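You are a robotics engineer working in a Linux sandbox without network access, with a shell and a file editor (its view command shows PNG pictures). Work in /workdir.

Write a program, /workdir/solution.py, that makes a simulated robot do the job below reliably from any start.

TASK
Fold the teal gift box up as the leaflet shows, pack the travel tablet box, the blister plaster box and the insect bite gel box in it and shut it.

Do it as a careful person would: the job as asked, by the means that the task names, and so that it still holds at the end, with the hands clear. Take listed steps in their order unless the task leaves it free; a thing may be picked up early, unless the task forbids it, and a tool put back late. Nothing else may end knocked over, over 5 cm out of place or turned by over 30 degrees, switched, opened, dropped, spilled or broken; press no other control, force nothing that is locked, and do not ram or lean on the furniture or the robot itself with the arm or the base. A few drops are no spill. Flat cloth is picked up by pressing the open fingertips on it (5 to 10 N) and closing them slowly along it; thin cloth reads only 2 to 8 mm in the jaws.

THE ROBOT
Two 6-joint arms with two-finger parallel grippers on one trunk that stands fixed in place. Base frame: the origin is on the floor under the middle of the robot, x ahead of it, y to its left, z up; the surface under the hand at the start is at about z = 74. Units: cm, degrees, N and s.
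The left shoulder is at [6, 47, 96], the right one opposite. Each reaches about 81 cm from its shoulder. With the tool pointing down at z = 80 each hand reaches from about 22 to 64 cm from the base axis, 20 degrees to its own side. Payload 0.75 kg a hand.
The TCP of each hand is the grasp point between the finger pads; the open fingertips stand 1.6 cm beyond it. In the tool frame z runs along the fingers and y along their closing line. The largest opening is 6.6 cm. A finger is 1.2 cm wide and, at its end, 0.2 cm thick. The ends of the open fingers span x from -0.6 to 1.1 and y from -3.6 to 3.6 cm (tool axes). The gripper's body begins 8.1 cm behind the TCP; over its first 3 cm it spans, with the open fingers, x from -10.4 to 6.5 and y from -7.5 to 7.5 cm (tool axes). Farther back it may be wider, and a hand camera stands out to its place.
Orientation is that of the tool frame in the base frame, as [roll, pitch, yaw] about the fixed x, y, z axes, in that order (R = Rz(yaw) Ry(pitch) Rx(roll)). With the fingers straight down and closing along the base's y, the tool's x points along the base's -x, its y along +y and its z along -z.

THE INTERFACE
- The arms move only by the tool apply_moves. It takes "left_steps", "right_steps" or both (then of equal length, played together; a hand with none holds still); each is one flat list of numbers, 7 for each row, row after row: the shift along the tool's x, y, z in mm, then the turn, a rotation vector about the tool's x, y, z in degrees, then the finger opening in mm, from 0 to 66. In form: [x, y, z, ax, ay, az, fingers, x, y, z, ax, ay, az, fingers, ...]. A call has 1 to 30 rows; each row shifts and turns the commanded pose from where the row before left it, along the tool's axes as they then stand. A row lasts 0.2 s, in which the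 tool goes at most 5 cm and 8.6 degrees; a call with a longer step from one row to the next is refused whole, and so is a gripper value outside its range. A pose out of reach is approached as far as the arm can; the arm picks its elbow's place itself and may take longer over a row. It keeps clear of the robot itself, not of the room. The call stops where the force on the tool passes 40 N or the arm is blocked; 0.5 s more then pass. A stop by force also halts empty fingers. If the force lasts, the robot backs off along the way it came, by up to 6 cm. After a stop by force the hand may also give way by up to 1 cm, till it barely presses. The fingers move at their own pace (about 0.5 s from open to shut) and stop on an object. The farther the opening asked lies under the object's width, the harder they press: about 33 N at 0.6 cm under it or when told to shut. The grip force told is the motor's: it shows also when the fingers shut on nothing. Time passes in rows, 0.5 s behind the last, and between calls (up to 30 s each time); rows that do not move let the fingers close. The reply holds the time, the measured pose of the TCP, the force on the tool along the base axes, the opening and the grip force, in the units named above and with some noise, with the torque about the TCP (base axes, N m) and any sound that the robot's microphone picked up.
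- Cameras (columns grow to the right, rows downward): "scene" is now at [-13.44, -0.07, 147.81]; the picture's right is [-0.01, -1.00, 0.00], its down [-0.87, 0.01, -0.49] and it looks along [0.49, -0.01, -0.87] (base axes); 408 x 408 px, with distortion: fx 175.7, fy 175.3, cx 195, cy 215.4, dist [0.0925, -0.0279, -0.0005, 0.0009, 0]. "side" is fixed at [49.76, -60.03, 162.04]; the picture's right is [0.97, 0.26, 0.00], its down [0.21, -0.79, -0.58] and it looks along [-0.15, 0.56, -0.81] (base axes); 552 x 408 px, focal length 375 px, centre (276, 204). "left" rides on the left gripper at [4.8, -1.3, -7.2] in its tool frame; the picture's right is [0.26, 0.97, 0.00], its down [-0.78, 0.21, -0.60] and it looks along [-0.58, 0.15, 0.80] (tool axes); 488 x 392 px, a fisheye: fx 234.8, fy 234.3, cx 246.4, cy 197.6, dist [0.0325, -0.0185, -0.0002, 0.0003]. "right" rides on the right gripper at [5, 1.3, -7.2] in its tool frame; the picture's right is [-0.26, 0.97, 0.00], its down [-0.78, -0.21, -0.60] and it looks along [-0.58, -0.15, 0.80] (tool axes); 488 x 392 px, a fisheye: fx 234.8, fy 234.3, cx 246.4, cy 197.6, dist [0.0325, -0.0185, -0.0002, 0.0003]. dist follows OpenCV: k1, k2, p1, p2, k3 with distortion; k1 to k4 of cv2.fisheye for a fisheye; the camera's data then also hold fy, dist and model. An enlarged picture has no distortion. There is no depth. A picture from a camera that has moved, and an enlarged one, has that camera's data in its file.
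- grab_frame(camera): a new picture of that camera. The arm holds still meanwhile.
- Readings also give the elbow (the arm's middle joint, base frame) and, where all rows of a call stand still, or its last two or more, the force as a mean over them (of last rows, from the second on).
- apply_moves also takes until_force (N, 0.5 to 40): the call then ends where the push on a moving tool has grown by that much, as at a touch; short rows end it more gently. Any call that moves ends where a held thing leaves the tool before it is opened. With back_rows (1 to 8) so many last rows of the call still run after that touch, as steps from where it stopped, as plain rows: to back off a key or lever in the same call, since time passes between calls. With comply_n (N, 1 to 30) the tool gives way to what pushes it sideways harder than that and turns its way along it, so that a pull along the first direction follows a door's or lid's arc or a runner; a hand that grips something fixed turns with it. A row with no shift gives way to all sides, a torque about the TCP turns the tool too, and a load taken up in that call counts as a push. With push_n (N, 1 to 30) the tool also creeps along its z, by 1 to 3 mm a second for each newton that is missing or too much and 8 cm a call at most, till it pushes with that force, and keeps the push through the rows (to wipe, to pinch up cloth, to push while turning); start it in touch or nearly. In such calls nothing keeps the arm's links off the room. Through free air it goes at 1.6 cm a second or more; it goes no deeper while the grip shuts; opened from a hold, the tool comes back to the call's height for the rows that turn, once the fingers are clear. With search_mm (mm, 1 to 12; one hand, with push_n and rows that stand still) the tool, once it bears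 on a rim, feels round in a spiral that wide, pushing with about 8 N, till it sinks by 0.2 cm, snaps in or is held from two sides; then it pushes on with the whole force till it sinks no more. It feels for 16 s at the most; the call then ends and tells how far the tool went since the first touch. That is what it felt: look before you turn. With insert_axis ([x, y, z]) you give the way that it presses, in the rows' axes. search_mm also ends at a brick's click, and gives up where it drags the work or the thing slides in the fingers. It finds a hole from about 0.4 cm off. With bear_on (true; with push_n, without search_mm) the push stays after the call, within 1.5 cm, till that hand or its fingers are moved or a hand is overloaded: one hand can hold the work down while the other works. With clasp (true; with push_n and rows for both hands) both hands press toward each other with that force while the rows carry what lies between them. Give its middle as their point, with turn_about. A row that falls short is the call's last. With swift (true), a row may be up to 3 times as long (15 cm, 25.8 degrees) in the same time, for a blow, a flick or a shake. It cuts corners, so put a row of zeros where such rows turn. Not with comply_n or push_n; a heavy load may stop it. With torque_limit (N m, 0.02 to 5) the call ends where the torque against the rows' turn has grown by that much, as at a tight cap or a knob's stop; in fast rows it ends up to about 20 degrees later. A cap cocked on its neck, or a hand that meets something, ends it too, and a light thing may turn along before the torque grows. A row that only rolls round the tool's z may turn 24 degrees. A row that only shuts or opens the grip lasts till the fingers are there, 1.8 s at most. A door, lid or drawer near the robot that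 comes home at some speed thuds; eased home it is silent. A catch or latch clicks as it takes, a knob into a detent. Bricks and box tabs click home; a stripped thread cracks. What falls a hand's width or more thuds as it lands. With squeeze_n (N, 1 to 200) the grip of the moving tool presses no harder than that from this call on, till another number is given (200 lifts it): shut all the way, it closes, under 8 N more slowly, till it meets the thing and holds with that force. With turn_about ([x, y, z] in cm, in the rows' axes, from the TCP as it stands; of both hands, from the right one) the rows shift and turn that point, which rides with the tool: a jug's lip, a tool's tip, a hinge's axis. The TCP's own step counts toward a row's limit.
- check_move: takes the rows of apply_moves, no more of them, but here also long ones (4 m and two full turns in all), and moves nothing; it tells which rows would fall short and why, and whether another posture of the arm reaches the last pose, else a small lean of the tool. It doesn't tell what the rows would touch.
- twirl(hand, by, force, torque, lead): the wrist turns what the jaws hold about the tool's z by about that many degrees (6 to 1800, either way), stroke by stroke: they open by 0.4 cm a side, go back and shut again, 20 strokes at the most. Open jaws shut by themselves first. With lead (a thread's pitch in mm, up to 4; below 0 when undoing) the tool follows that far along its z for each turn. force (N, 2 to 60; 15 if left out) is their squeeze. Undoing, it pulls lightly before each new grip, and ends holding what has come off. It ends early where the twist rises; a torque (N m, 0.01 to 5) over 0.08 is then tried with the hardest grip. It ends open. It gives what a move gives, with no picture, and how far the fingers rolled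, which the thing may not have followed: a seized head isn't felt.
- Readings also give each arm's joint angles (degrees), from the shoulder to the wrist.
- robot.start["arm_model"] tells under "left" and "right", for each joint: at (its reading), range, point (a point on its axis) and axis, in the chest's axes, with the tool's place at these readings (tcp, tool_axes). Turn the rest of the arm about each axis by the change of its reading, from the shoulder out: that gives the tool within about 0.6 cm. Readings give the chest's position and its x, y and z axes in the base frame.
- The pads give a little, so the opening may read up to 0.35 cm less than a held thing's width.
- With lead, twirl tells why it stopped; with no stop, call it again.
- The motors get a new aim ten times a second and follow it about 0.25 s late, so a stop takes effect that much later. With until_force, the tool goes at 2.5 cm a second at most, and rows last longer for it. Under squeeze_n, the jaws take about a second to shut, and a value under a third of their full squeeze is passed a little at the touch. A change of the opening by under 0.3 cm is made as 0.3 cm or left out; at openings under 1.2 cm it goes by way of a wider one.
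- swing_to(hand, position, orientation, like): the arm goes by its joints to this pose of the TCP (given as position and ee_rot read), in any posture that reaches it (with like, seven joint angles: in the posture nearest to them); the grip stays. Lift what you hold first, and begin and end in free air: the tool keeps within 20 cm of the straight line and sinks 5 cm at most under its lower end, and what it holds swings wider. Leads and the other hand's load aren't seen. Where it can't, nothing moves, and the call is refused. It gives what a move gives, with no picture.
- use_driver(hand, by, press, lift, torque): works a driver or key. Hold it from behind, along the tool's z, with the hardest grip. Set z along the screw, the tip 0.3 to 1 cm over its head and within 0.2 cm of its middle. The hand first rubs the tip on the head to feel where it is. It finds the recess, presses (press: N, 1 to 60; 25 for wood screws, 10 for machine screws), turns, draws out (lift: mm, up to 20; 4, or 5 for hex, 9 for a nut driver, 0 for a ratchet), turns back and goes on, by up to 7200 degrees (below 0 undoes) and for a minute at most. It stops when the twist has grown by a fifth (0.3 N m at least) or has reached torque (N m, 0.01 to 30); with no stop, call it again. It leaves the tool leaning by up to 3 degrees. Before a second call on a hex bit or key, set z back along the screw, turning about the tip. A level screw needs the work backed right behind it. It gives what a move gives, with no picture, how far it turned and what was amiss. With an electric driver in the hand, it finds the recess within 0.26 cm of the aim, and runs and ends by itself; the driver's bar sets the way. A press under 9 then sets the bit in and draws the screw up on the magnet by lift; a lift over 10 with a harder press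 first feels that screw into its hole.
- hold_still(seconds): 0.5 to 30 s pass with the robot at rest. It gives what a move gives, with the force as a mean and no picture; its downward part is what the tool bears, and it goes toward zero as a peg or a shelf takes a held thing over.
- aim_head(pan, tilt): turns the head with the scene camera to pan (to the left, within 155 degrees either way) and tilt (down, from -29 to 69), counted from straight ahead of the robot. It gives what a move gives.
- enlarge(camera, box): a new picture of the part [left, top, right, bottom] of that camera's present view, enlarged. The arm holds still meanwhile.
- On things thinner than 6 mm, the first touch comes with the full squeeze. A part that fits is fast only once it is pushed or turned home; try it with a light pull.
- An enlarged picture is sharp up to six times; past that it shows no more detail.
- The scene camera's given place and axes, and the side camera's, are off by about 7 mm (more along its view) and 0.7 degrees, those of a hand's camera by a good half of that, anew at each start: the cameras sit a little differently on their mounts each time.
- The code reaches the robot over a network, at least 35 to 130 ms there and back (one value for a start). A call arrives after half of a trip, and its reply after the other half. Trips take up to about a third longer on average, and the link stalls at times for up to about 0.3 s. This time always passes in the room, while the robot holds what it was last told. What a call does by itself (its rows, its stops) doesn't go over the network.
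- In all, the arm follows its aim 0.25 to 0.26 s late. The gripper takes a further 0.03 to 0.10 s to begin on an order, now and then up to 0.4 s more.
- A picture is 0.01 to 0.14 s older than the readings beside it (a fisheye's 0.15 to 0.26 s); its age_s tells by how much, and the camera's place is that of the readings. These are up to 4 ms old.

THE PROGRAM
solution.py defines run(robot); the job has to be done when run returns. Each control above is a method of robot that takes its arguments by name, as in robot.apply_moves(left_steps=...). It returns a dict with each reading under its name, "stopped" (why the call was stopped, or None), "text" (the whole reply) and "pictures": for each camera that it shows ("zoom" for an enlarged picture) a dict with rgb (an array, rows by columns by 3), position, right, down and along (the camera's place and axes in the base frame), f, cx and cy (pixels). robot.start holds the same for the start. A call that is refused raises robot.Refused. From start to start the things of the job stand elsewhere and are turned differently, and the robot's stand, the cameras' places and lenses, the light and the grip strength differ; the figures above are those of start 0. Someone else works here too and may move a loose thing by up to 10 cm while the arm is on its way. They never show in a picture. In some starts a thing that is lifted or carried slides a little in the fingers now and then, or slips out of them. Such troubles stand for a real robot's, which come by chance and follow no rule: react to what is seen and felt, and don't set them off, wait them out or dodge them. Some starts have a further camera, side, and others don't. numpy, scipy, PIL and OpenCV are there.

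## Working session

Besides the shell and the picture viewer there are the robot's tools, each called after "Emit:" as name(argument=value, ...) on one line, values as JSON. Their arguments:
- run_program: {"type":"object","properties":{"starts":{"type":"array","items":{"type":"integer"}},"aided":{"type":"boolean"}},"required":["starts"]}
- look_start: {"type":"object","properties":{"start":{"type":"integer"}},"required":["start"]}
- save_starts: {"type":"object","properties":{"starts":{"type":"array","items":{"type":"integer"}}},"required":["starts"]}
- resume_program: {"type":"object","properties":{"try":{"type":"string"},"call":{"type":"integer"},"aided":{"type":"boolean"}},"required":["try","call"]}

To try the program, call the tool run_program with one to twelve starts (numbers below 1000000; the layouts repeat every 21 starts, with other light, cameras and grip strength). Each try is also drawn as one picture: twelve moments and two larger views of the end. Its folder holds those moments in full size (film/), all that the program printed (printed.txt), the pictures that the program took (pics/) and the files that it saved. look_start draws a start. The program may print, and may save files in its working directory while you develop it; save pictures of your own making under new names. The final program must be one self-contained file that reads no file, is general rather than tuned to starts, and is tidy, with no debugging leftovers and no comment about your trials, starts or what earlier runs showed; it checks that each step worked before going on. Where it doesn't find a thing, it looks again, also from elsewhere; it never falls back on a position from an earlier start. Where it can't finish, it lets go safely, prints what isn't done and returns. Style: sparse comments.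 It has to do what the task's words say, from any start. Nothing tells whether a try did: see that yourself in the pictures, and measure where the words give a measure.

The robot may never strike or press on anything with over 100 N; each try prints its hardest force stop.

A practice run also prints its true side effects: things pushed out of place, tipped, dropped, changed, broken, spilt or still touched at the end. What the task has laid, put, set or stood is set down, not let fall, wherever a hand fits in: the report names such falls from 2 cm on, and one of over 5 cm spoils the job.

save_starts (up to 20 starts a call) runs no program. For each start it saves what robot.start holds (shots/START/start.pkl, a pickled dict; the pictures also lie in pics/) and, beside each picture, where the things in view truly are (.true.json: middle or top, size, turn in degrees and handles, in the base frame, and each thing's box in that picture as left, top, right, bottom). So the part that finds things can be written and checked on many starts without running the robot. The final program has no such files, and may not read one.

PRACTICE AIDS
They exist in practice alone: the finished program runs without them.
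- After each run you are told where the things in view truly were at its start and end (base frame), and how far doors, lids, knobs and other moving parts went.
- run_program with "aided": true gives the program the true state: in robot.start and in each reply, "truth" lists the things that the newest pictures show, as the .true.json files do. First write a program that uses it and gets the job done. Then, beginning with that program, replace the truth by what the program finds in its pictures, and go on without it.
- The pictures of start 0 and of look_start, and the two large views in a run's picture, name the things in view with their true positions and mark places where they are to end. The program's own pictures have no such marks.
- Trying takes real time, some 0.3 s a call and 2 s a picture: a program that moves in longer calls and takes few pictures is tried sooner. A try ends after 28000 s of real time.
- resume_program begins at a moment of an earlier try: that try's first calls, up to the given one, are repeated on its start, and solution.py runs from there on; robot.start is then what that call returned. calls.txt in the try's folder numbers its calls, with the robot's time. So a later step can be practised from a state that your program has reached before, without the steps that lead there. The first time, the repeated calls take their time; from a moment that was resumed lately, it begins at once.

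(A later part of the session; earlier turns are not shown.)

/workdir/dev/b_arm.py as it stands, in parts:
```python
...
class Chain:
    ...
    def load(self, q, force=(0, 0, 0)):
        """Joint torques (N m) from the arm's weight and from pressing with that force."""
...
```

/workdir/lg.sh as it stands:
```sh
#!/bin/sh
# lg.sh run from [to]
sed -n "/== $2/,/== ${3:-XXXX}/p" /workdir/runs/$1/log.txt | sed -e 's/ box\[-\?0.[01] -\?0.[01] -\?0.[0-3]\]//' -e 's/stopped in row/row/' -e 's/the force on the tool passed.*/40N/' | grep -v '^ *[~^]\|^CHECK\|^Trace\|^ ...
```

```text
truly, at the end (base frame, cm): teal gift box middle [43.5, 1.2, 74.1], turned 179.0 degrees; travel tablet box middle [38.4, 1.0, 75.2], turned 89.0 degrees; teal gift box inside top [43.5, 1.1, 74.3], turned 179.0 degrees; blister plaster box middle [48.3, 0.9, 75.1], turned 93.0 degrees; insect bite gel box middle [43.3, 1.2, 75.3], turned -92.0 degrees; teal gift box wall top middle [43.7, 8.6, 79.0], turned to 90.2 degrees (shut 90.0, open 0.0); teal gift box right front ear middle [37.9, 8.7, 76.6], turned to 89.6 degrees (shut 90.0, open 0.0); camomile tea box middle [47.5, -79.5, 84.0], turned -90.0 degrees; teal gift box front wall middle [43.7, 8.9, 76.6], turned to 89.4 degrees (shut 90.0, open 0.0); teal gift box lid flap middle [43.7, 7.7, 78.6], turned to 90.9 degrees (shut 90.0, open 0.0); teal gift box inner wall middle [43.7, 8.2, 76.6], turned to 88.9 degrees (shut 90.0, open 0.0); teal gift box left front ear middle [49.4, 8.5, 76.6], turned to 89.6 degrees (shut 90.0, open 0.0); teal gift box right back ear middle [37.4, -6.0, 76.6], turned to 89.3 degrees (shut 90.0, open 0.0); teal gift box back wall middle [43.4, -6.5, 76.6], turned to 86.9 degrees (shut 90.0, open 0.0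); camomile tea box middle [54.8, -79.5, 84.0], turned -90.0 degrees; teal gift box left back ear middle [49.3, -6.2, 76.5], turned to 89.4 degrees (shut 90.0, open 0.0)
truly, parts that move: teal gift box right front ear turns from 90 (shut) to 0 (open) degrees: -0 at the start, -33.6 to 169.9 on the way, 89.6 at the end; teal gift box inner wall turns from 90 (shut) to 0 (open) degrees: 0 at the start, -0.1 to 108.9 on the way, 88.9 at the end; teal gift box wall top turns from 90 (shut) to 0 (open) degrees: -0 at the start, -0 to 96.7 on the way, 90.2 at the end; teal gift box front wall turns from 90 (shut) to 0 (open) degrees: -0 at the start, -0.1 to 90.5 on the way, 89.4 at the end; teal gift box right side turns from 90 (shut) to 0 (open) degrees: 0 at the start, 0 to 148.4 on the way, 89.2 at the end; teal gift box right back ear turns from 90 (shut) to 0 (open) degrees: 0 at the start, -33.6 to 163.7 on the way, 89.3 at the end; teal gift box right lid wing turns from 90 (shut) to 0 (open) degrees: 0 at the start, 0 to 172 on the way, 94 at the end; teal gift box left front ear turns from 90 (shut) to 0 (open) degrees: -0 at the start, -67.5 to 160.7 on the way, 89.6 at the end
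shut <run_path>.Failed: shutting the lid
{'FW': 90, 'WT': 88, 'IW': 92, 'BW': 88, 'LID': 87, 'FL': 98, 's-': 90, 'e--': 90, 'e-+': 90, 'w-': 97, 's+': 90, 'e+-': 90, 'e++': 90, 'w+': 97} calls 543

start 25: the program ran to its end; ended at 1140 s after 600 calls; force stops 0; side effects: none; picture: runs/074_start25/film.png
truly, at the start (base frame, cm): teal gift box middle [48.9, 2.4, 74.1], turned 177.0 degrees; travel tablet box middle [44.0, 29.1, 74.9], turned 67.0 degrees; teal gift box inside top [48.9, 2.3, 74.3], turned 177.0 degrees; blister plaster box middle [67.9, 20.1, 74.8], turned 62.0 degrees; insect bite gel box middle [49.2, -40.9, 75.0], turned -48.0 degrees; teal gift box right front ear middle [38.4, 13.2, 74.1], turned to -0.0 degrees (shut 90.0, open 0.0); teal gift box right back ear middle [37.5, -7.1, 74.1], turned to 0.0 degrees (shut 90.0, open 0.0); teal gift box right lid wing middle [38.0, -17.0, 74.1], turned to 0.0 degrees (shut 90.0, open 0.0); teal gift box wall top middle [49.5, 15.2, 74.1], turned to -0.0 degrees (shut 90.0, open 0.0); teal gift box inner wall middle [49.7, 17.9, 74.1], turned to 0.0 degrees (shut 90.0, open 0.0); teal gift box front wall middle [49.4, 12.5, 74.1], turned to -0.0 degrees (shut 90.0, open 0.0); teal gift box right side middle [37.9, 3.0, 74.1], turned to 0.0 degrees (shut 90.0, open 0.0); teal gift box back wall middle [48.5, -7.6, 74.1], turned to -0.0 degrees (shut 90.0, open 0.0); teal gift box lid middle [48.0, -17.2, 74.1], turned to 0.0 degrees (shut 90.0, open 0.0); teal gift box lid flap middle [47.6, -26.3, 74.1], turned to 0.0 degrees (shut 90.0, open 0.0); teal gift box left front ear middle [60.5, 12.2, 74.1], turned to -0.0 degrees (shut 90.0, open 0.0)
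truly, at the end (base frame, cm): teal gift box middle [44.0, 3.3, 74.1], turned 178.0 degrees; travel tablet box middle [40.4, 3.0, 75.2], turned 87.0 degrees; teal gift box inside top [44.0, 3.1, 74.3], turned 178.0 degrees; blister plaster box middle [47.3, 2.8, 75.1], turned -93.0 degrees; insect bite gel box middle [50.5, -43.9, 75.0], turned 0.0 degrees; teal gift box lid flap middle [43.0, -21.4, 85.3], turned to 51.7 degrees (shut 90.0, open 0.0); teal gift box right lid wing middle [35.3, -13.9, 81.7], turned to 97.6 degrees (shut 90.0, open 0.0); teal gift box lid middle [43.3, -14.8, 79.9], turned to -0.0 degrees (shut 90.0, open 0.0); face cream pot middle [52.7, 71.7, 110.9], turned -81.0 degrees; teal gift box left lid wing middle [51.3, -14.5, 81.7], turned to 94.9 degrees (shut 90.0, open 0.0); teal gift box wall top middle [44.4, 10.6, 78.9], turned to 90.6 degrees (shut 90.0, open 0.0); teal gift box right front ear middle [38.7, 10.9, 76.5], turned to 89.6 degrees (shut 90.0, open 0.0); teal gift box front wall middle [44.4, 11.0, 76.6], turned to 89.4 degrees (shut 90.0, open 0.0); teal gift box inner wall middle [44.3, 10.3, 76.6], turned to 88.5 degrees (shut 90.0, open 0.0); teal gift box left front ear middle [50.1, 10.4, 76.6], turned to 89.6 degrees (shut 90.0, open 0.0); teal gift box back wall middle [43.6, -6.5, 75.3], turned to 29.0 degrees (shut 90.0, open 0.0)
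truly, parts that move: teal gift box right front ear turns from 90 (shut) to 0 (open) degrees: -0 at the start, -76 to 168.6 on the way, 89.6 at the end; teal gift box right back ear turns from 90 (shut) to 0 (open) degrees: 0 at the start, -76 to 159.3 on the way, 85.5 at the end; teal gift box right lid wing turns from 90 (shut) to 0 (open) degrees: 0 at the start, 0 to 172 on the way, 97.6 at the end; teal gift box wall top turns from 90 (shut) to 0 (open) degrees: -0 at the start, -0.1 to 97.2 on the way, 90.6 at the end; teal gift box inner wall turns from 90 (shut) to 0 (open) degrees: 0 at the start, -0.1 to 110.3 on the way, 88.5 at the end; teal gift box front wall turns from 90 (shut) to 0 (open) degrees: -0 at the start, -0.1 to 90.5 on the way, 89.4 at the end; teal gift box right side turns from 90 (shut) to 0 (open) degrees: 0 at the start, 0 to 160.2 on the way, 90.5 at the end; teal gift box back wall turns from 90 (shut) to 0 (open) degrees: -0 at the start, -0 to 79.3 on the way, 29 at the end
pack <run_path>.Failed: packing the blister plaster box
{'FW': 90, 'WT': 88, 'IW': 92, 'BW': 29, 'LID': 0, 'FL': 55, 's-': 90, 'e--': 90, 'e-+': 90, 'w-': 97, 's+': 90, 'e+-': 90, 'e++': 90, 'w+': 97} calls 600

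start 26: the program ran to its end; ended at 1055 s after 512 calls; force stops 0; side effects: none; picture: runs/074_start26/film.png
truly, at the start (base frame, cm): teal gift box middle [38.8, 5.7, 74.1], turned -174.0 degrees; travel tablet box middle [44.7, 31.7, 74.9], turned 88.0 degrees; teal gift box inside top [38.8, 5.5, 74.3], turned -174.0 degrees; blister plaster box middle [60.3, 36.1, 74.8], turned 69.0 degrees; insect bite gel box middle [46.9, -33.7, 75.0], turned -110.0 degrees; teal gift box right back ear middle [28.8, -5.4, 74.1], turned to 0.0 degrees (shut 90.0, open 0.0); teal gift box inner wall middle [37.3, 21.1, 74.1], turned to 0.0 degrees (shut 90.0, open 0.0); teal gift box right lid wing middle [30.7, -15.1, 74.1], turned to 0.0 degrees (shut 90.0, open 0.0); teal gift box left front ear middle [48.8, 16.9, 74.1], turned to -0.0 degrees (shut 90.0, open 0.0); teal gift box right side middle [27.8, 4.6, 74.1], turned to 0.0 degrees (shut 90.0, open 0.0); teal gift box wall top middle [37.5, 18.4, 74.1], turned to -0.0 degrees (shut 90.0, open 0.0); teal gift box back wall middle [39.8, -4.4, 74.1], turned to -0.0 degrees (shut 90.0, open 0.0); teal gift box front wall middle [37.8, 15.7, 74.1], turned to -0.0 degrees (shut 90.0, open 0.0); teal gift box lid middle [40.7, -13.9, 74.1], turned to 0.0 degrees (shut 90.0, open 0.0); teal gift box right front ear middle [26.8, 14.8, 74.1], turned to -0.0 degrees (shut 90.0, open 0.0); teal gift box lid flap middle [41.6, -22.9, 74.1], turned to 0.0 degrees (shut 90.0, open 0.0)
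truly, at the end (base frame, cm): teal gift box middle [41.6, 3.0, 74.1], turned 177.0 degrees; travel tablet box middle [36.8, 1.8, 75.2], turned 86.0 degrees; teal gift box inside top [41.6, 2.8, 74.3], turned 177.0 degrees; blister plaster box middle [46.4, 1.7, 75.1], turned -93.0 degrees; insect bite gel box middle [41.4, 2.9, 75.3], turned -94.0 degrees; teal gift box wall top middle [42.0, 10.3, 78.9], turned to 91.6 degrees (shut 90.0, open 0.0); teal gift box right front ear middle [36.4, 10.7, 76.5], turned to 89.6 degrees (shut 90.0, open 0.0); teal gift box front wall middle [42.1, 10.7, 76.6], turned to 89.5 degrees (shut 90.0, open 0.0); teal gift box inner wall middle [42.0, 10.0, 76.6], turned to 88.9 degrees (shut 90.0, open 0.0); teal gift box lid flap middle [42.0, 9.6, 77.0], turned to 85.5 degrees (shut 90.0, open 0.0); teal gift box left front ear middle [47.8, 10.0, 76.6], turned to 89.6 degrees (shut 90.0, open 0.0); face cream pot middle [42.7, 81.7, 110.9], turned -81.0 degrees; camomile tea box middle [42.5, -84.5, 84.0], turned -90.0 degrees; teal gift box back wall middle [41.2, -4.7, 76.6], turned to 87.4 degrees (shut 90.0, open 0.0); teal gift box right side middle [33.0, 3.5, 76.6], turned to 90.8 degrees (shut 90.0, open 0.0); teal gift box right back ear middle [35.3, -4.0, 76.5], turned to 89.5 degrees (shut 90.0, open 0.0)
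truly, parts that move: teal gift box right back ear turns from 90 (shut) to 0 (open) degrees: 0 at the start, -72.1 to 172 on the way, 89.5 at the end; teal gift box inner wall turns from 90 (shut) to 0 (open) degrees: 0 at the start, -0.1 to 108.5 on the way, 88.9 at the end; teal gift box right lid wing turns from 90 (shut) to 0 (open) degrees: 0 at the start, 0 to 172 on the way, 94.4 at the end; teal gift box left front ear turns from 90 (shut) to 0 (open) degrees: -0 at the start, -68.7 to 163 on the way, 89.6 at the end; teal gift box right side turns from 90 (shut) to 0 (open) degrees: 0 at the start, 0 to 159.1 on the way, 90.8 at the end; teal gift box wall top turns from 90 (shut) to 0 (open) degrees: -0 at the start, -0 to 97.5 on the way, 91.6 at the end; teal gift box back wall turns from 90 (shut) to 0 (open) degrees: -0 at the start, -0 to 90.6 on the way, 87.4 at the end; teal gift box front wall turns from 90 (shut) to 0 (open) degrees: -0 at the start, -0.1 to 90.5 on the way, 89.5 at the end
{'FW': 90, 'WT': 88, 'IW': 92, 'BW': 88, 'LID': 95, 'FL': 57, 's-': 90, 'e--': 90, 'e-+': 90, 'w-': 97, 's+': 90, 'e+-': 90, 'e++': 90, 'w+': 97} calls 512

start 30: the program ran to its end; ended at 913 s after 447 calls; force stops 0; side effects: travel box is still touched; picture: runs/074_start30/film.png
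truly, at the start (base frame, cm): teal gift box middle [44.6, -1.8, 74.1], turned 170.0 degrees; travel tablet box middle [43.4, 26.3, 74.9], turned 157.0 degrees; teal gift box inside top [44.6, -2.0, 74.3], turned 170.0 degrees; blister plaster box middle [58.4, 19.7, 74.8], turned 138.0 degrees; insect bite gel box middle [65.8, -37.4, 75.0], turned -162.0 degrees; teal gift box lid middle [41.1, -21.1, 74.1], turned to -0.0 degrees (shut 90.0, open 0.0); teal gift box right lid wing middle [31.2, -19.6, 74.1], turned to 0.0 degrees (shut 90.0, open 0.0); teal gift box back wall middle [42.8, -11.7, 74.1], turned to -0.0 degrees (shut 90.0, open 0.0); teal gift box right back ear middle [31.9, -9.7, 74.1], turned to 0.0 degrees (shut 90.0, open 0.0); teal gift box lid flap middle [39.4, -30.1, 74.1], turned to 0.0 degrees (shut 90.0, open 0.0); teal gift box left lid wing middle [50.9, -23.2, 74.1], turned to 0.0 degrees (shut 90.0, open 0.0); teal gift box left back ear middle [53.7, -13.7, 74.1], turned to 0.0 degrees (shut 90.0, open 0.0); teal gift box right front ear middle [35.6, 10.2, 74.1], turned to -0.0 degrees (shut 90.0, open 0.0); teal gift box right side middle [33.7, 0.2, 74.1], turned to 0.0 degrees (shut 90.0, open 0.0); teal gift box wall top middle [46.9, 10.8, 74.1], turned to -0.0 degrees (shut 90.0, open 0.0); teal gift box inner wall middle [47.4, 13.4, 74.1], turned to 0.0 degrees (shut 90.0, open 0.0)
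truly, at the end (base frame, cm): teal gift box middle [40.9, 3.4, 74.1], turned 177.0 degrees; travel tablet box middle [43.9, 30.1, 74.9], turned 180.0 degrees; teal gift box inside top [40.9, 3.2, 74.3], turned 177.0 degrees; blister plaster box middle [58.2, 30.2, 74.8], turned -180.0 degrees; insect bite gel box middle [65.8, -37.4, 75.0], turned -162.0 degrees; teal gift box back wall middle [40.3, -6.7, 74.2], turned to 0.0 degrees (shut 90.0, open 0.0); teal gift box left back ear middle [46.4, -4.4, 76.6], turned to 88.4 degrees (shut 90.0, open 0.0); teal gift box right back ear middle [34.5, -3.5, 76.5], turned to 92.4 degrees (shut 90.0, open 0.0); teal gift box left side middle [49.6, 2.8, 76.6], turned to 88.6 degrees (shut 90.0, open 0.0); teal gift box right side middle [32.2, 3.9, 76.6], turned to 90.2 degrees (shut 90.0, open 0.0); teal gift box lid middle [39.7, -16.2, 74.2], turned to -0.0 degrees (shut 90.0, open 0.0); teal gift box left front ear middle [47.1, 10.4, 76.6], turned to 87.9 degrees (shut 90.0, open 0.0); teal gift box right front ear middle [35.6, 11.2, 76.5], turned to 86.2 degrees (shut 90.0, open 0.0); teal gift box left lid wing middle [49.7, -17.1, 74.2], turned to 0.0 degrees (shut 90.0, open 0.0); teal gift box front wall middle [41.5, 13.4, 74.1], turned to -0.0 degrees (shut 90.0, open 0.0); teal gift box right lid wing middle [29.7, -16.0, 74.2], turned to 0.0 degrees (shut 90.0, open 0.0)
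truly, parts that move: teal gift box lid turns from 90 (shut) to 0 (open) degrees: -0 at the start, -0.1 to -0 on the way, -0 at the end; teal gift box right lid wing turns from 90 (shut) to 0 (open) degrees: 0 at the start, 0 to 0 on the way, 0 at the end; teal gift box back wall turns from 90 (shut) to 0 (open) degrees: -0 at the start, -0 to 0.1 on the way, 0 at the end; teal gift box right back ear turns from 90 (shut) to 0 (open) degrees: 0 at the start, -69.9 to 172 on the way, 92.4 at the end; teal gift box lid flap turns from 90 (shut) to 0 (open) degrees: 0 at the start, 0 to 0 on the way, 0 at the end; teal gift box left lid wing turns from 90 (shut) to 0 (open) degrees: 0 at the start, 0 to 0 on the way, 0 at the end; teal gift box left back ear turns from 90 (shut) to 0 (open) degrees: 0 at the start, -64.2 to 167.7 on the way, 88.4 at the end; teal gift box right front ear turns from 90 (shut) to 0 (open) degrees: -0 at the start, -70 to 160.6 on the way, 86.2 at the end
fold_front <run_path>.Failed: rolling the front wall into its slots
{'FW': -2, 'WT': 0, 'IW': 17, 'BW': 0, 'LID': 0, 'FL': 0, 's-': 90, 'e--': 89, 'e-+': 91, 'w-': 0, 's+': 90, 'e+-': 87, 'e++': 93, 'w+': 0} calls 447

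start 32: the program ran to its end; ended at 1112 s after 534 calls; force stops 0; side effects: none; picture: runs/074_start32/film.png
truly, at the start (base frame, cm): teal gift box middle [44.7, 2.2, 74.1], turned 150.0 degrees; travel tablet box middle [41.5, 29.5, 74.9], turned -120.0 degrees; teal gift box inside top [44.6, 2.1, 74.3], turned 150.0 degrees; blister plaster box middle [56.2, 25.4, 74.8], turned 54.0 degrees; insect bite gel box middle [48.9, -33.2, 75.0], turned 56.0 degrees; teal gift box lid middle [34.9, -14.8, 74.1], turned to -0.0 degrees (shut 90.0, open 0.0); teal gift box right lid wing middle [26.0, -10.1, 74.1], turned to 0.0 degrees (shut 90.0, open 0.0); teal gift box back wall middle [39.7, -6.5, 74.1], turned to -0.0 degrees (shut 90.0, open 0.0); teal gift box right front ear middle [40.2, 16.6, 74.1], turned to -0.0 degrees (shut 90.0, open 0.0); teal gift box lid flap middle [30.4, -22.7, 74.1], turned to 0.0 degrees (shut 90.0, open 0.0); teal gift box right back ear middle [30.1, -1.0, 74.1], turned to 0.0 degrees (shut 90.0, open 0.0); teal gift box left lid wing middle [43.4, -20.1, 74.1], turned to 0.0 degrees (shut 90.0, open 0.0); teal gift box right side middle [35.1, 7.7, 74.1], turned to 0.0 degrees (shut 90.0, open 0.0); teal gift box left back ear middle [49.3, -12.0, 74.1], turned to 0.0 degrees (shut 90.0, open 0.0); teal gift box wall top middle [51.0, 13.3, 74.1], turned to -0.0 degrees (shut 90.0, open 0.0); teal gift box front wall middle [49.7, 11.0, 74.1], turned to -0.0 degrees (shut 90.0, open 0.0)
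truly, at the end (base frame, cm): teal gift box middle [42.5, 3.4, 74.1], turned 177.0 degrees; travel tablet box middle [37.7, 3.1, 75.2], turned 86.0 degrees; teal gift box inside top [42.5, 3.3, 74.3], turned 177.0 degrees; blister plaster box middle [46.9, 2.8, 75.1], turned -93.0 degrees; insect bite gel box middle [42.3, 3.6, 75.3], turned 88.0 degrees; face cream pot middle [47.7, 76.7, 110.9], turned -81.0 degrees; teal gift box wall top middle [42.8, 10.8, 78.9], turned to 91.7 degrees (shut 90.0, open 0.0); teal gift box right front ear middle [37.1, 11.0, 76.6], turned to 89.6 degrees (shut 90.0, open 0.0); teal gift box front wall middle [42.8, 11.1, 76.6], turned to 89.4 degrees (shut 90.0, open 0.0); teal gift box inner wall middle [42.8, 10.4, 76.6], turned to 88.1 degrees (shut 90.0, open 0.0); teal gift box lid flap middle [42.8, 10.0, 77.0], turned to 86.3 degrees (shut 90.0, open 0.0); teal gift box left front ear middle [48.6, 10.5, 76.6], turned to 89.6 degrees (shut 90.0, open 0.0); teal gift box back wall middle [42.1, -4.3, 76.6], turned to 87.4 degrees (shut 90.0, open 0.0); teal gift box right back ear middle [36.2, -3.6, 76.6], turned to 89.4 degrees (shut 90.0, open 0.0); teal gift box right side middle [33.8, 3.9, 76.6], turned to 89.4 degrees (shut 90.0, open 0.0); teal gift box right lid wing middle [34.4, 3.4, 77.1], turned to 94.1 degrees (shut 90.0, open 0.0)
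truly, parts that move: teal gift box lid turns from 90 (shut) to 0 (open) degrees: -0 at the start, -10.9 to 92.7 on the way, 92.7 at the end; teal gift box right lid wing turns from 90 (shut) to 0 (open) degrees: 0 at the start, -0.1 to 172 on the way, 94.1 at the end; teal gift box back wall turns from 90 (shut) to 0 (open) degrees: -0 at the start, -0 to 90.6 on the way, 87.4 at the end; teal gift box right front ear turns from 90 (shut) to 0 (open) degrees: -0 at the start, -30.8 to 171.9 on the way, 89.6 at the end; teal gift box lid flap turns from 90 (shut) to 0 (open) degrees: 0 at the start, -24.4 to 104.1 on the way, 86.3 at the end; teal gift box right back ear turns from 90 (shut) to 0 (open) degrees: 0 at the start, -30.8 to 164.6 on the way, 89.4 at the end; teal gift box left lid wing turns from 90 (shut) to 0 (open) degrees: 0 at the start, 0 to 172 on the way, 94.2 at the end; teal gift box right side turns from 90 (shut) to 0 (open) degrees: 0 at the start, 0 to 147.8 on the way, 89.4 at the end
{'FW': 90, 'WT': 88, 'IW': 92, 'BW': 88, 'LID': 97, 'FL': 56, 's-': 90, 'e--': 90, 'e-+': 90, 'w-': 97, 's+': 90, 'e+-': 90, 'e++': 90, 'w+': 97} calls 534

start 33: the program ran to its end; ended at 1153 s after 559 calls; force stops 0; side effects: none; picture: runs/074_start33/film.png
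truly, at the start (base frame, cm): teal gift box middle [37.6, 12.8, 74.1], turned 167.0 degrees; travel tablet box middle [56.5, 27.7, 74.9], turned -34.0 degrees; teal gift box inside top [37.6, 12.6, 74.3], turned 167.0 degrees; blister plaster box middle [43.4, 50.9, 74.8], turned 146.0 degrees; insect bite gel box middle [50.2, -21.6, 75.0], turned 165.0 degrees; teal gift box lid middle [33.2, -6.3, 74.1], turned to -0.0 degrees (shut 90.0, open 0.0); teal gift box right lid wing middle [23.4, -4.4, 74.1], turned to 0.0 degrees (shut 90.0, open 0.0); teal gift box back wall middle [35.4, 3.0, 74.1], turned to -0.0 degrees (shut 90.0, open 0.0); teal gift box right back ear middle [24.6, 5.5, 74.1], turned to 0.0 degrees (shut 90.0, open 0.0); teal gift box inner wall middle [41.1, 27.9, 74.1], turned to 0.0 degrees (shut 90.0, open 0.0); teal gift box lid flap middle [31.2, -15.2, 74.1], turned to 0.0 degrees (shut 90.0, open 0.0); teal gift box wall top middle [40.5, 25.3, 74.1], turned to -0.0 degrees (shut 90.0, open 0.0); teal gift box left lid wing middle [42.9, -8.9, 74.1], turned to 0.0 degrees (shut 90.0, open 0.0); teal gift box left back ear middle [46.2, 0.6, 74.1], turned to 0.0 degrees (shut 90.0, open 0.0); teal gift box front wall middle [39.9, 22.6, 74.1], turned to -0.0 degrees (shut 90.0, open 0.0); teal gift box right side middle [26.8, 15.3, 74.1], turned to -0.0 degrees (shut 90.0, open 0.0)
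truly, at the end (base frame, cm): teal gift box middle [42.2, 3.5, 74.1], turned 175.0 degrees; travel tablet box middle [37.3, 3.4, 75.2], turned -95.0 degrees; teal gift box inside top [42.1, 3.3, 74.3], turned 175.0 degrees; blister plaster box middle [46.4, 2.2, 75.1], turned 85.0 degrees; insect bite gel box middle [41.8, 3.4, 75.3], turned -94.0 degrees; camomile tea box middle [42.5, -74.5, 84.0], turned -90.0 degrees; camomile tea box middle [49.8, -74.5, 84.0], turned -90.0 degrees; teal gift box wall top middle [42.7, 10.8, 78.9], turned to 90.9 degrees (shut 90.0, open 0.0); teal gift box right front ear middle [37.1, 11.3, 76.5], turned to 89.6 degrees (shut 90.0, open 0.0); teal gift box front wall middle [42.8, 11.2, 76.6], turned to 89.4 degrees (shut 90.0, open 0.0); teal gift box inner wall middle [42.7, 10.5, 76.6], turned to 88.3 degrees (shut 90.0, open 0.0); teal gift box lid flap middle [42.7, 10.0, 77.0], turned to 86.9 degrees (shut 90.0, open 0.0); teal gift box left front ear middle [48.5, 10.4, 76.6], turned to 89.6 degrees (shut 90.0, open 0.0); teal gift box right side middle [33.6, 4.2, 76.6], turned to 91.4 degrees (shut 90.0, open 0.0); teal gift box back wall middle [41.5, -4.2, 76.6], turned to 87.4 degrees (shut 90.0, open 0.0); teal gift box right lid wing middle [34.1, 3.7, 77.1], turned to 95.4 degrees (shut 90.0, open 0.0)
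truly, parts that move: teal gift box lid turns from 90 (shut) to 0 (open) degrees: -0 at the start, -5.7 to 92.7 on the way, 92.7 at the end; teal gift box right lid wing turns from 90 (shut) to 0 (open) degrees: 0 at the start, 0 to 172 on the way, 95.4 at the end; teal gift box back wall turns from 90 (shut) to 0 (open) degrees: -0 at the start, -0 to 90.6 on the way, 87.4 at the end; teal gift box right back ear turns from 90 (shut) to 0 (open) degrees: 0 at the start, -74.8 to 169.2 on the way, 89.5 at the end; teal gift box inner wall turns from 90 (shut) to 0 (open) degrees: 0 at the start, 0 to 110.2 on the way, 88.3 at the end; teal gift box lid flap turns from 90 (shut) to 0 (open) degrees: 0 at the start, -24.9 to 104.1 on the way, 86.9 at the end; teal gift box wall top turns from 90 (shut) to 0 (open) degrees: -0 at the start, -0.1 to 97.4 on the way, 90.9 at the end; teal gift box left lid wing turns from 90 (shut) to 0 (open) degrees: 0 at the start, -0.1 to 172 on the way, 94.4 at the end
{'FW': 90, 'WT': 88, 'IW': 92, 'BW': 88, 'LID': 97, 'FL': 57, 's-': 90, 'e--': 90, 'e-+': 90, 'w-': 97, 's+': 90, 'e+-': 90, 'e++': 90, 'w+': 97} calls 559

start 38: the program ran to its end; ended at 1183 s after 561 calls; force stops 0; side effects: none; picture: runs/074_start38/film.png
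truly, at the start (base frame, cm): teal gift box middle [48.2, -14.9, 74.1], turned 10.0 degrees; travel tablet box middle [39.7, 25.9, 74.9], turned 83.0 degrees; teal gift box inside top [48.2, -14.7, 74.3], turned 10.0 degrees; blister plaster box middle [50.1, 24.6, 74.8], turned 20.0 degrees; insect bite gel box middle [57.8, -40.2, 75.0], turned 109.0 degrees; teal gift box left lid wing middle [34.9, 3.1, 74.1], turned to 0.0 degrees (shut 90.0, open 0.0); teal gift box lid flap middle [43.3, 13.4, 74.1], turned to 0.0 degrees (shut 90.0, open 0.0); teal gift box left side middle [37.3, -16.7, 74.1], turned to 0.0 degrees (shut 90.0, open 0.0); teal gift box lid middle [44.8, 4.5, 74.1], turned to 0.0 degrees (shut 90.0, open 0.0); teal gift box left back ear middle [35.6, -6.9, 74.1], turned to 0.0 degrees (shut 90.0, open 0.0); teal gift box left front ear middle [39.1, -26.8, 74.1], turned to -0.0 degrees (shut 90.0, open 0.0); teal gift box back wall middle [46.5, -4.9, 74.1], turned to -0.0 degrees (shut 90.0, open 0.0); teal gift box right lid wing middle [54.7, 6.5, 74.1], turned to 0.0 degrees (shut 90.0, open 0.0); teal gift box front wall middle [49.9, -24.8, 74.1], turned to -0.0 degrees (shut 90.0, open 0.0); teal gift box wall top middle [50.4, -27.5, 74.1], turned to -0.0 degrees (shut 90.0, open 0.0); teal gift box inner wall middle [50.8, -30.1, 74.1], turned to 0.0 degrees (shut 90.0, open 0.0)
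truly, at the end (base frame, cm): teal gift box middle [42.1, -3.6, 74.1], turned 3.0 degrees; travel tablet box middle [37.6, -3.4, 75.2], turned 93.0 degrees; teal gift box inside top [42.1, -3.4, 74.3], turned 3.0 degrees; blister plaster box middle [46.7, -3.2, 75.1], turned -86.0 degrees; insect bite gel box middle [42.1, -3.3, 75.3], turned -86.0 degrees; face cream pot middle [42.7, 76.7, 110.9], turned -81.0 degrees; teal gift box wall top middle [42.6, -10.9, 78.9], turned to 92.8 degrees (shut 90.0, open 0.0); teal gift box left front ear middle [36.8, -11.2, 76.6], turned to 89.6 degrees (shut 90.0, open 0.0); teal gift box front wall middle [42.6, -11.3, 76.6], turned to 89.5 degrees (shut 90.0, open 0.0); teal gift box inner wall middle [42.5, -10.6, 76.6], turned to 87.7 degrees (shut 90.0, open 0.0); teal gift box lid flap middle [42.5, -10.1, 77.0], turned to 85.5 degrees (shut 90.0, open 0.0); teal gift box right front ear middle [48.3, -10.6, 76.5], turned to 89.6 degrees (shut 90.0, open 0.0); teal gift box back wall middle [41.7, 4.2, 76.6], turned to 87.4 degrees (shut 90.0, open 0.0); teal gift box left back ear middle [35.7, 3.4, 76.6], turned to 89.4 degrees (shut 90.0, open 0.0); teal gift box left side middle [33.5, -4.1, 76.6], turned to 89.5 degrees (shut 90.0, open 0.0); teal gift box left lid wing middle [34.0, -3.6, 77.1], turned to 93.9 degrees (shut 90.0, open 0.0)
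truly, parts that move: teal gift box left lid wing turns from 90 (shut) to 0 (open) degrees: 0 at the start, 0 to 172 on the way, 93.9 at the end; teal gift box lid flap turns from 90 (shut) to 0 (open) degrees: 0 at the start, -21.6 to 104.2 on the way, 85.5 at the end; teal gift box left side turns from 90 (shut) to 0 (open) degrees: 0 at the start, 0 to 148.2 on the way, 89.5 at the end; teal gift box lid turns from 90 (shut) to 0 (open) degrees: 0 at the start, -9.8 to 92.7 on the way, 92.7 at the end; teal gift box left back ear turns from 90 (shut) to 0 (open) degrees: 0 at the start, -32.4 to 165 on the way, 89.4 at the end; teal gift box left front ear turns from 90 (shut) to 0 (open) degrees: -0 at the start, -32.4 to 166.3 on the way, 89.6 at the end; teal gift box back wall turns from 90 (shut) to 0 (open) degrees: -0 at the start, -0 to 90.6 on the way, 87.4 at the end; teal gift box right lid wing turns from 90 (shut) to 0 (open) degrees: 0 at the start, -0.2 to 172 on the way, 93.9 at the end
{'FW': 90, 'WT': 88, 'IW': 92, 'BW': 88, 'LID': 97, 'FL': 55, 's-': 90, 'e--': 90, 'e-+': 90, 'w-': 97, 's+': 90, 'e+-': 90, 'e++': 90, 'w+': 97} calls 561
```

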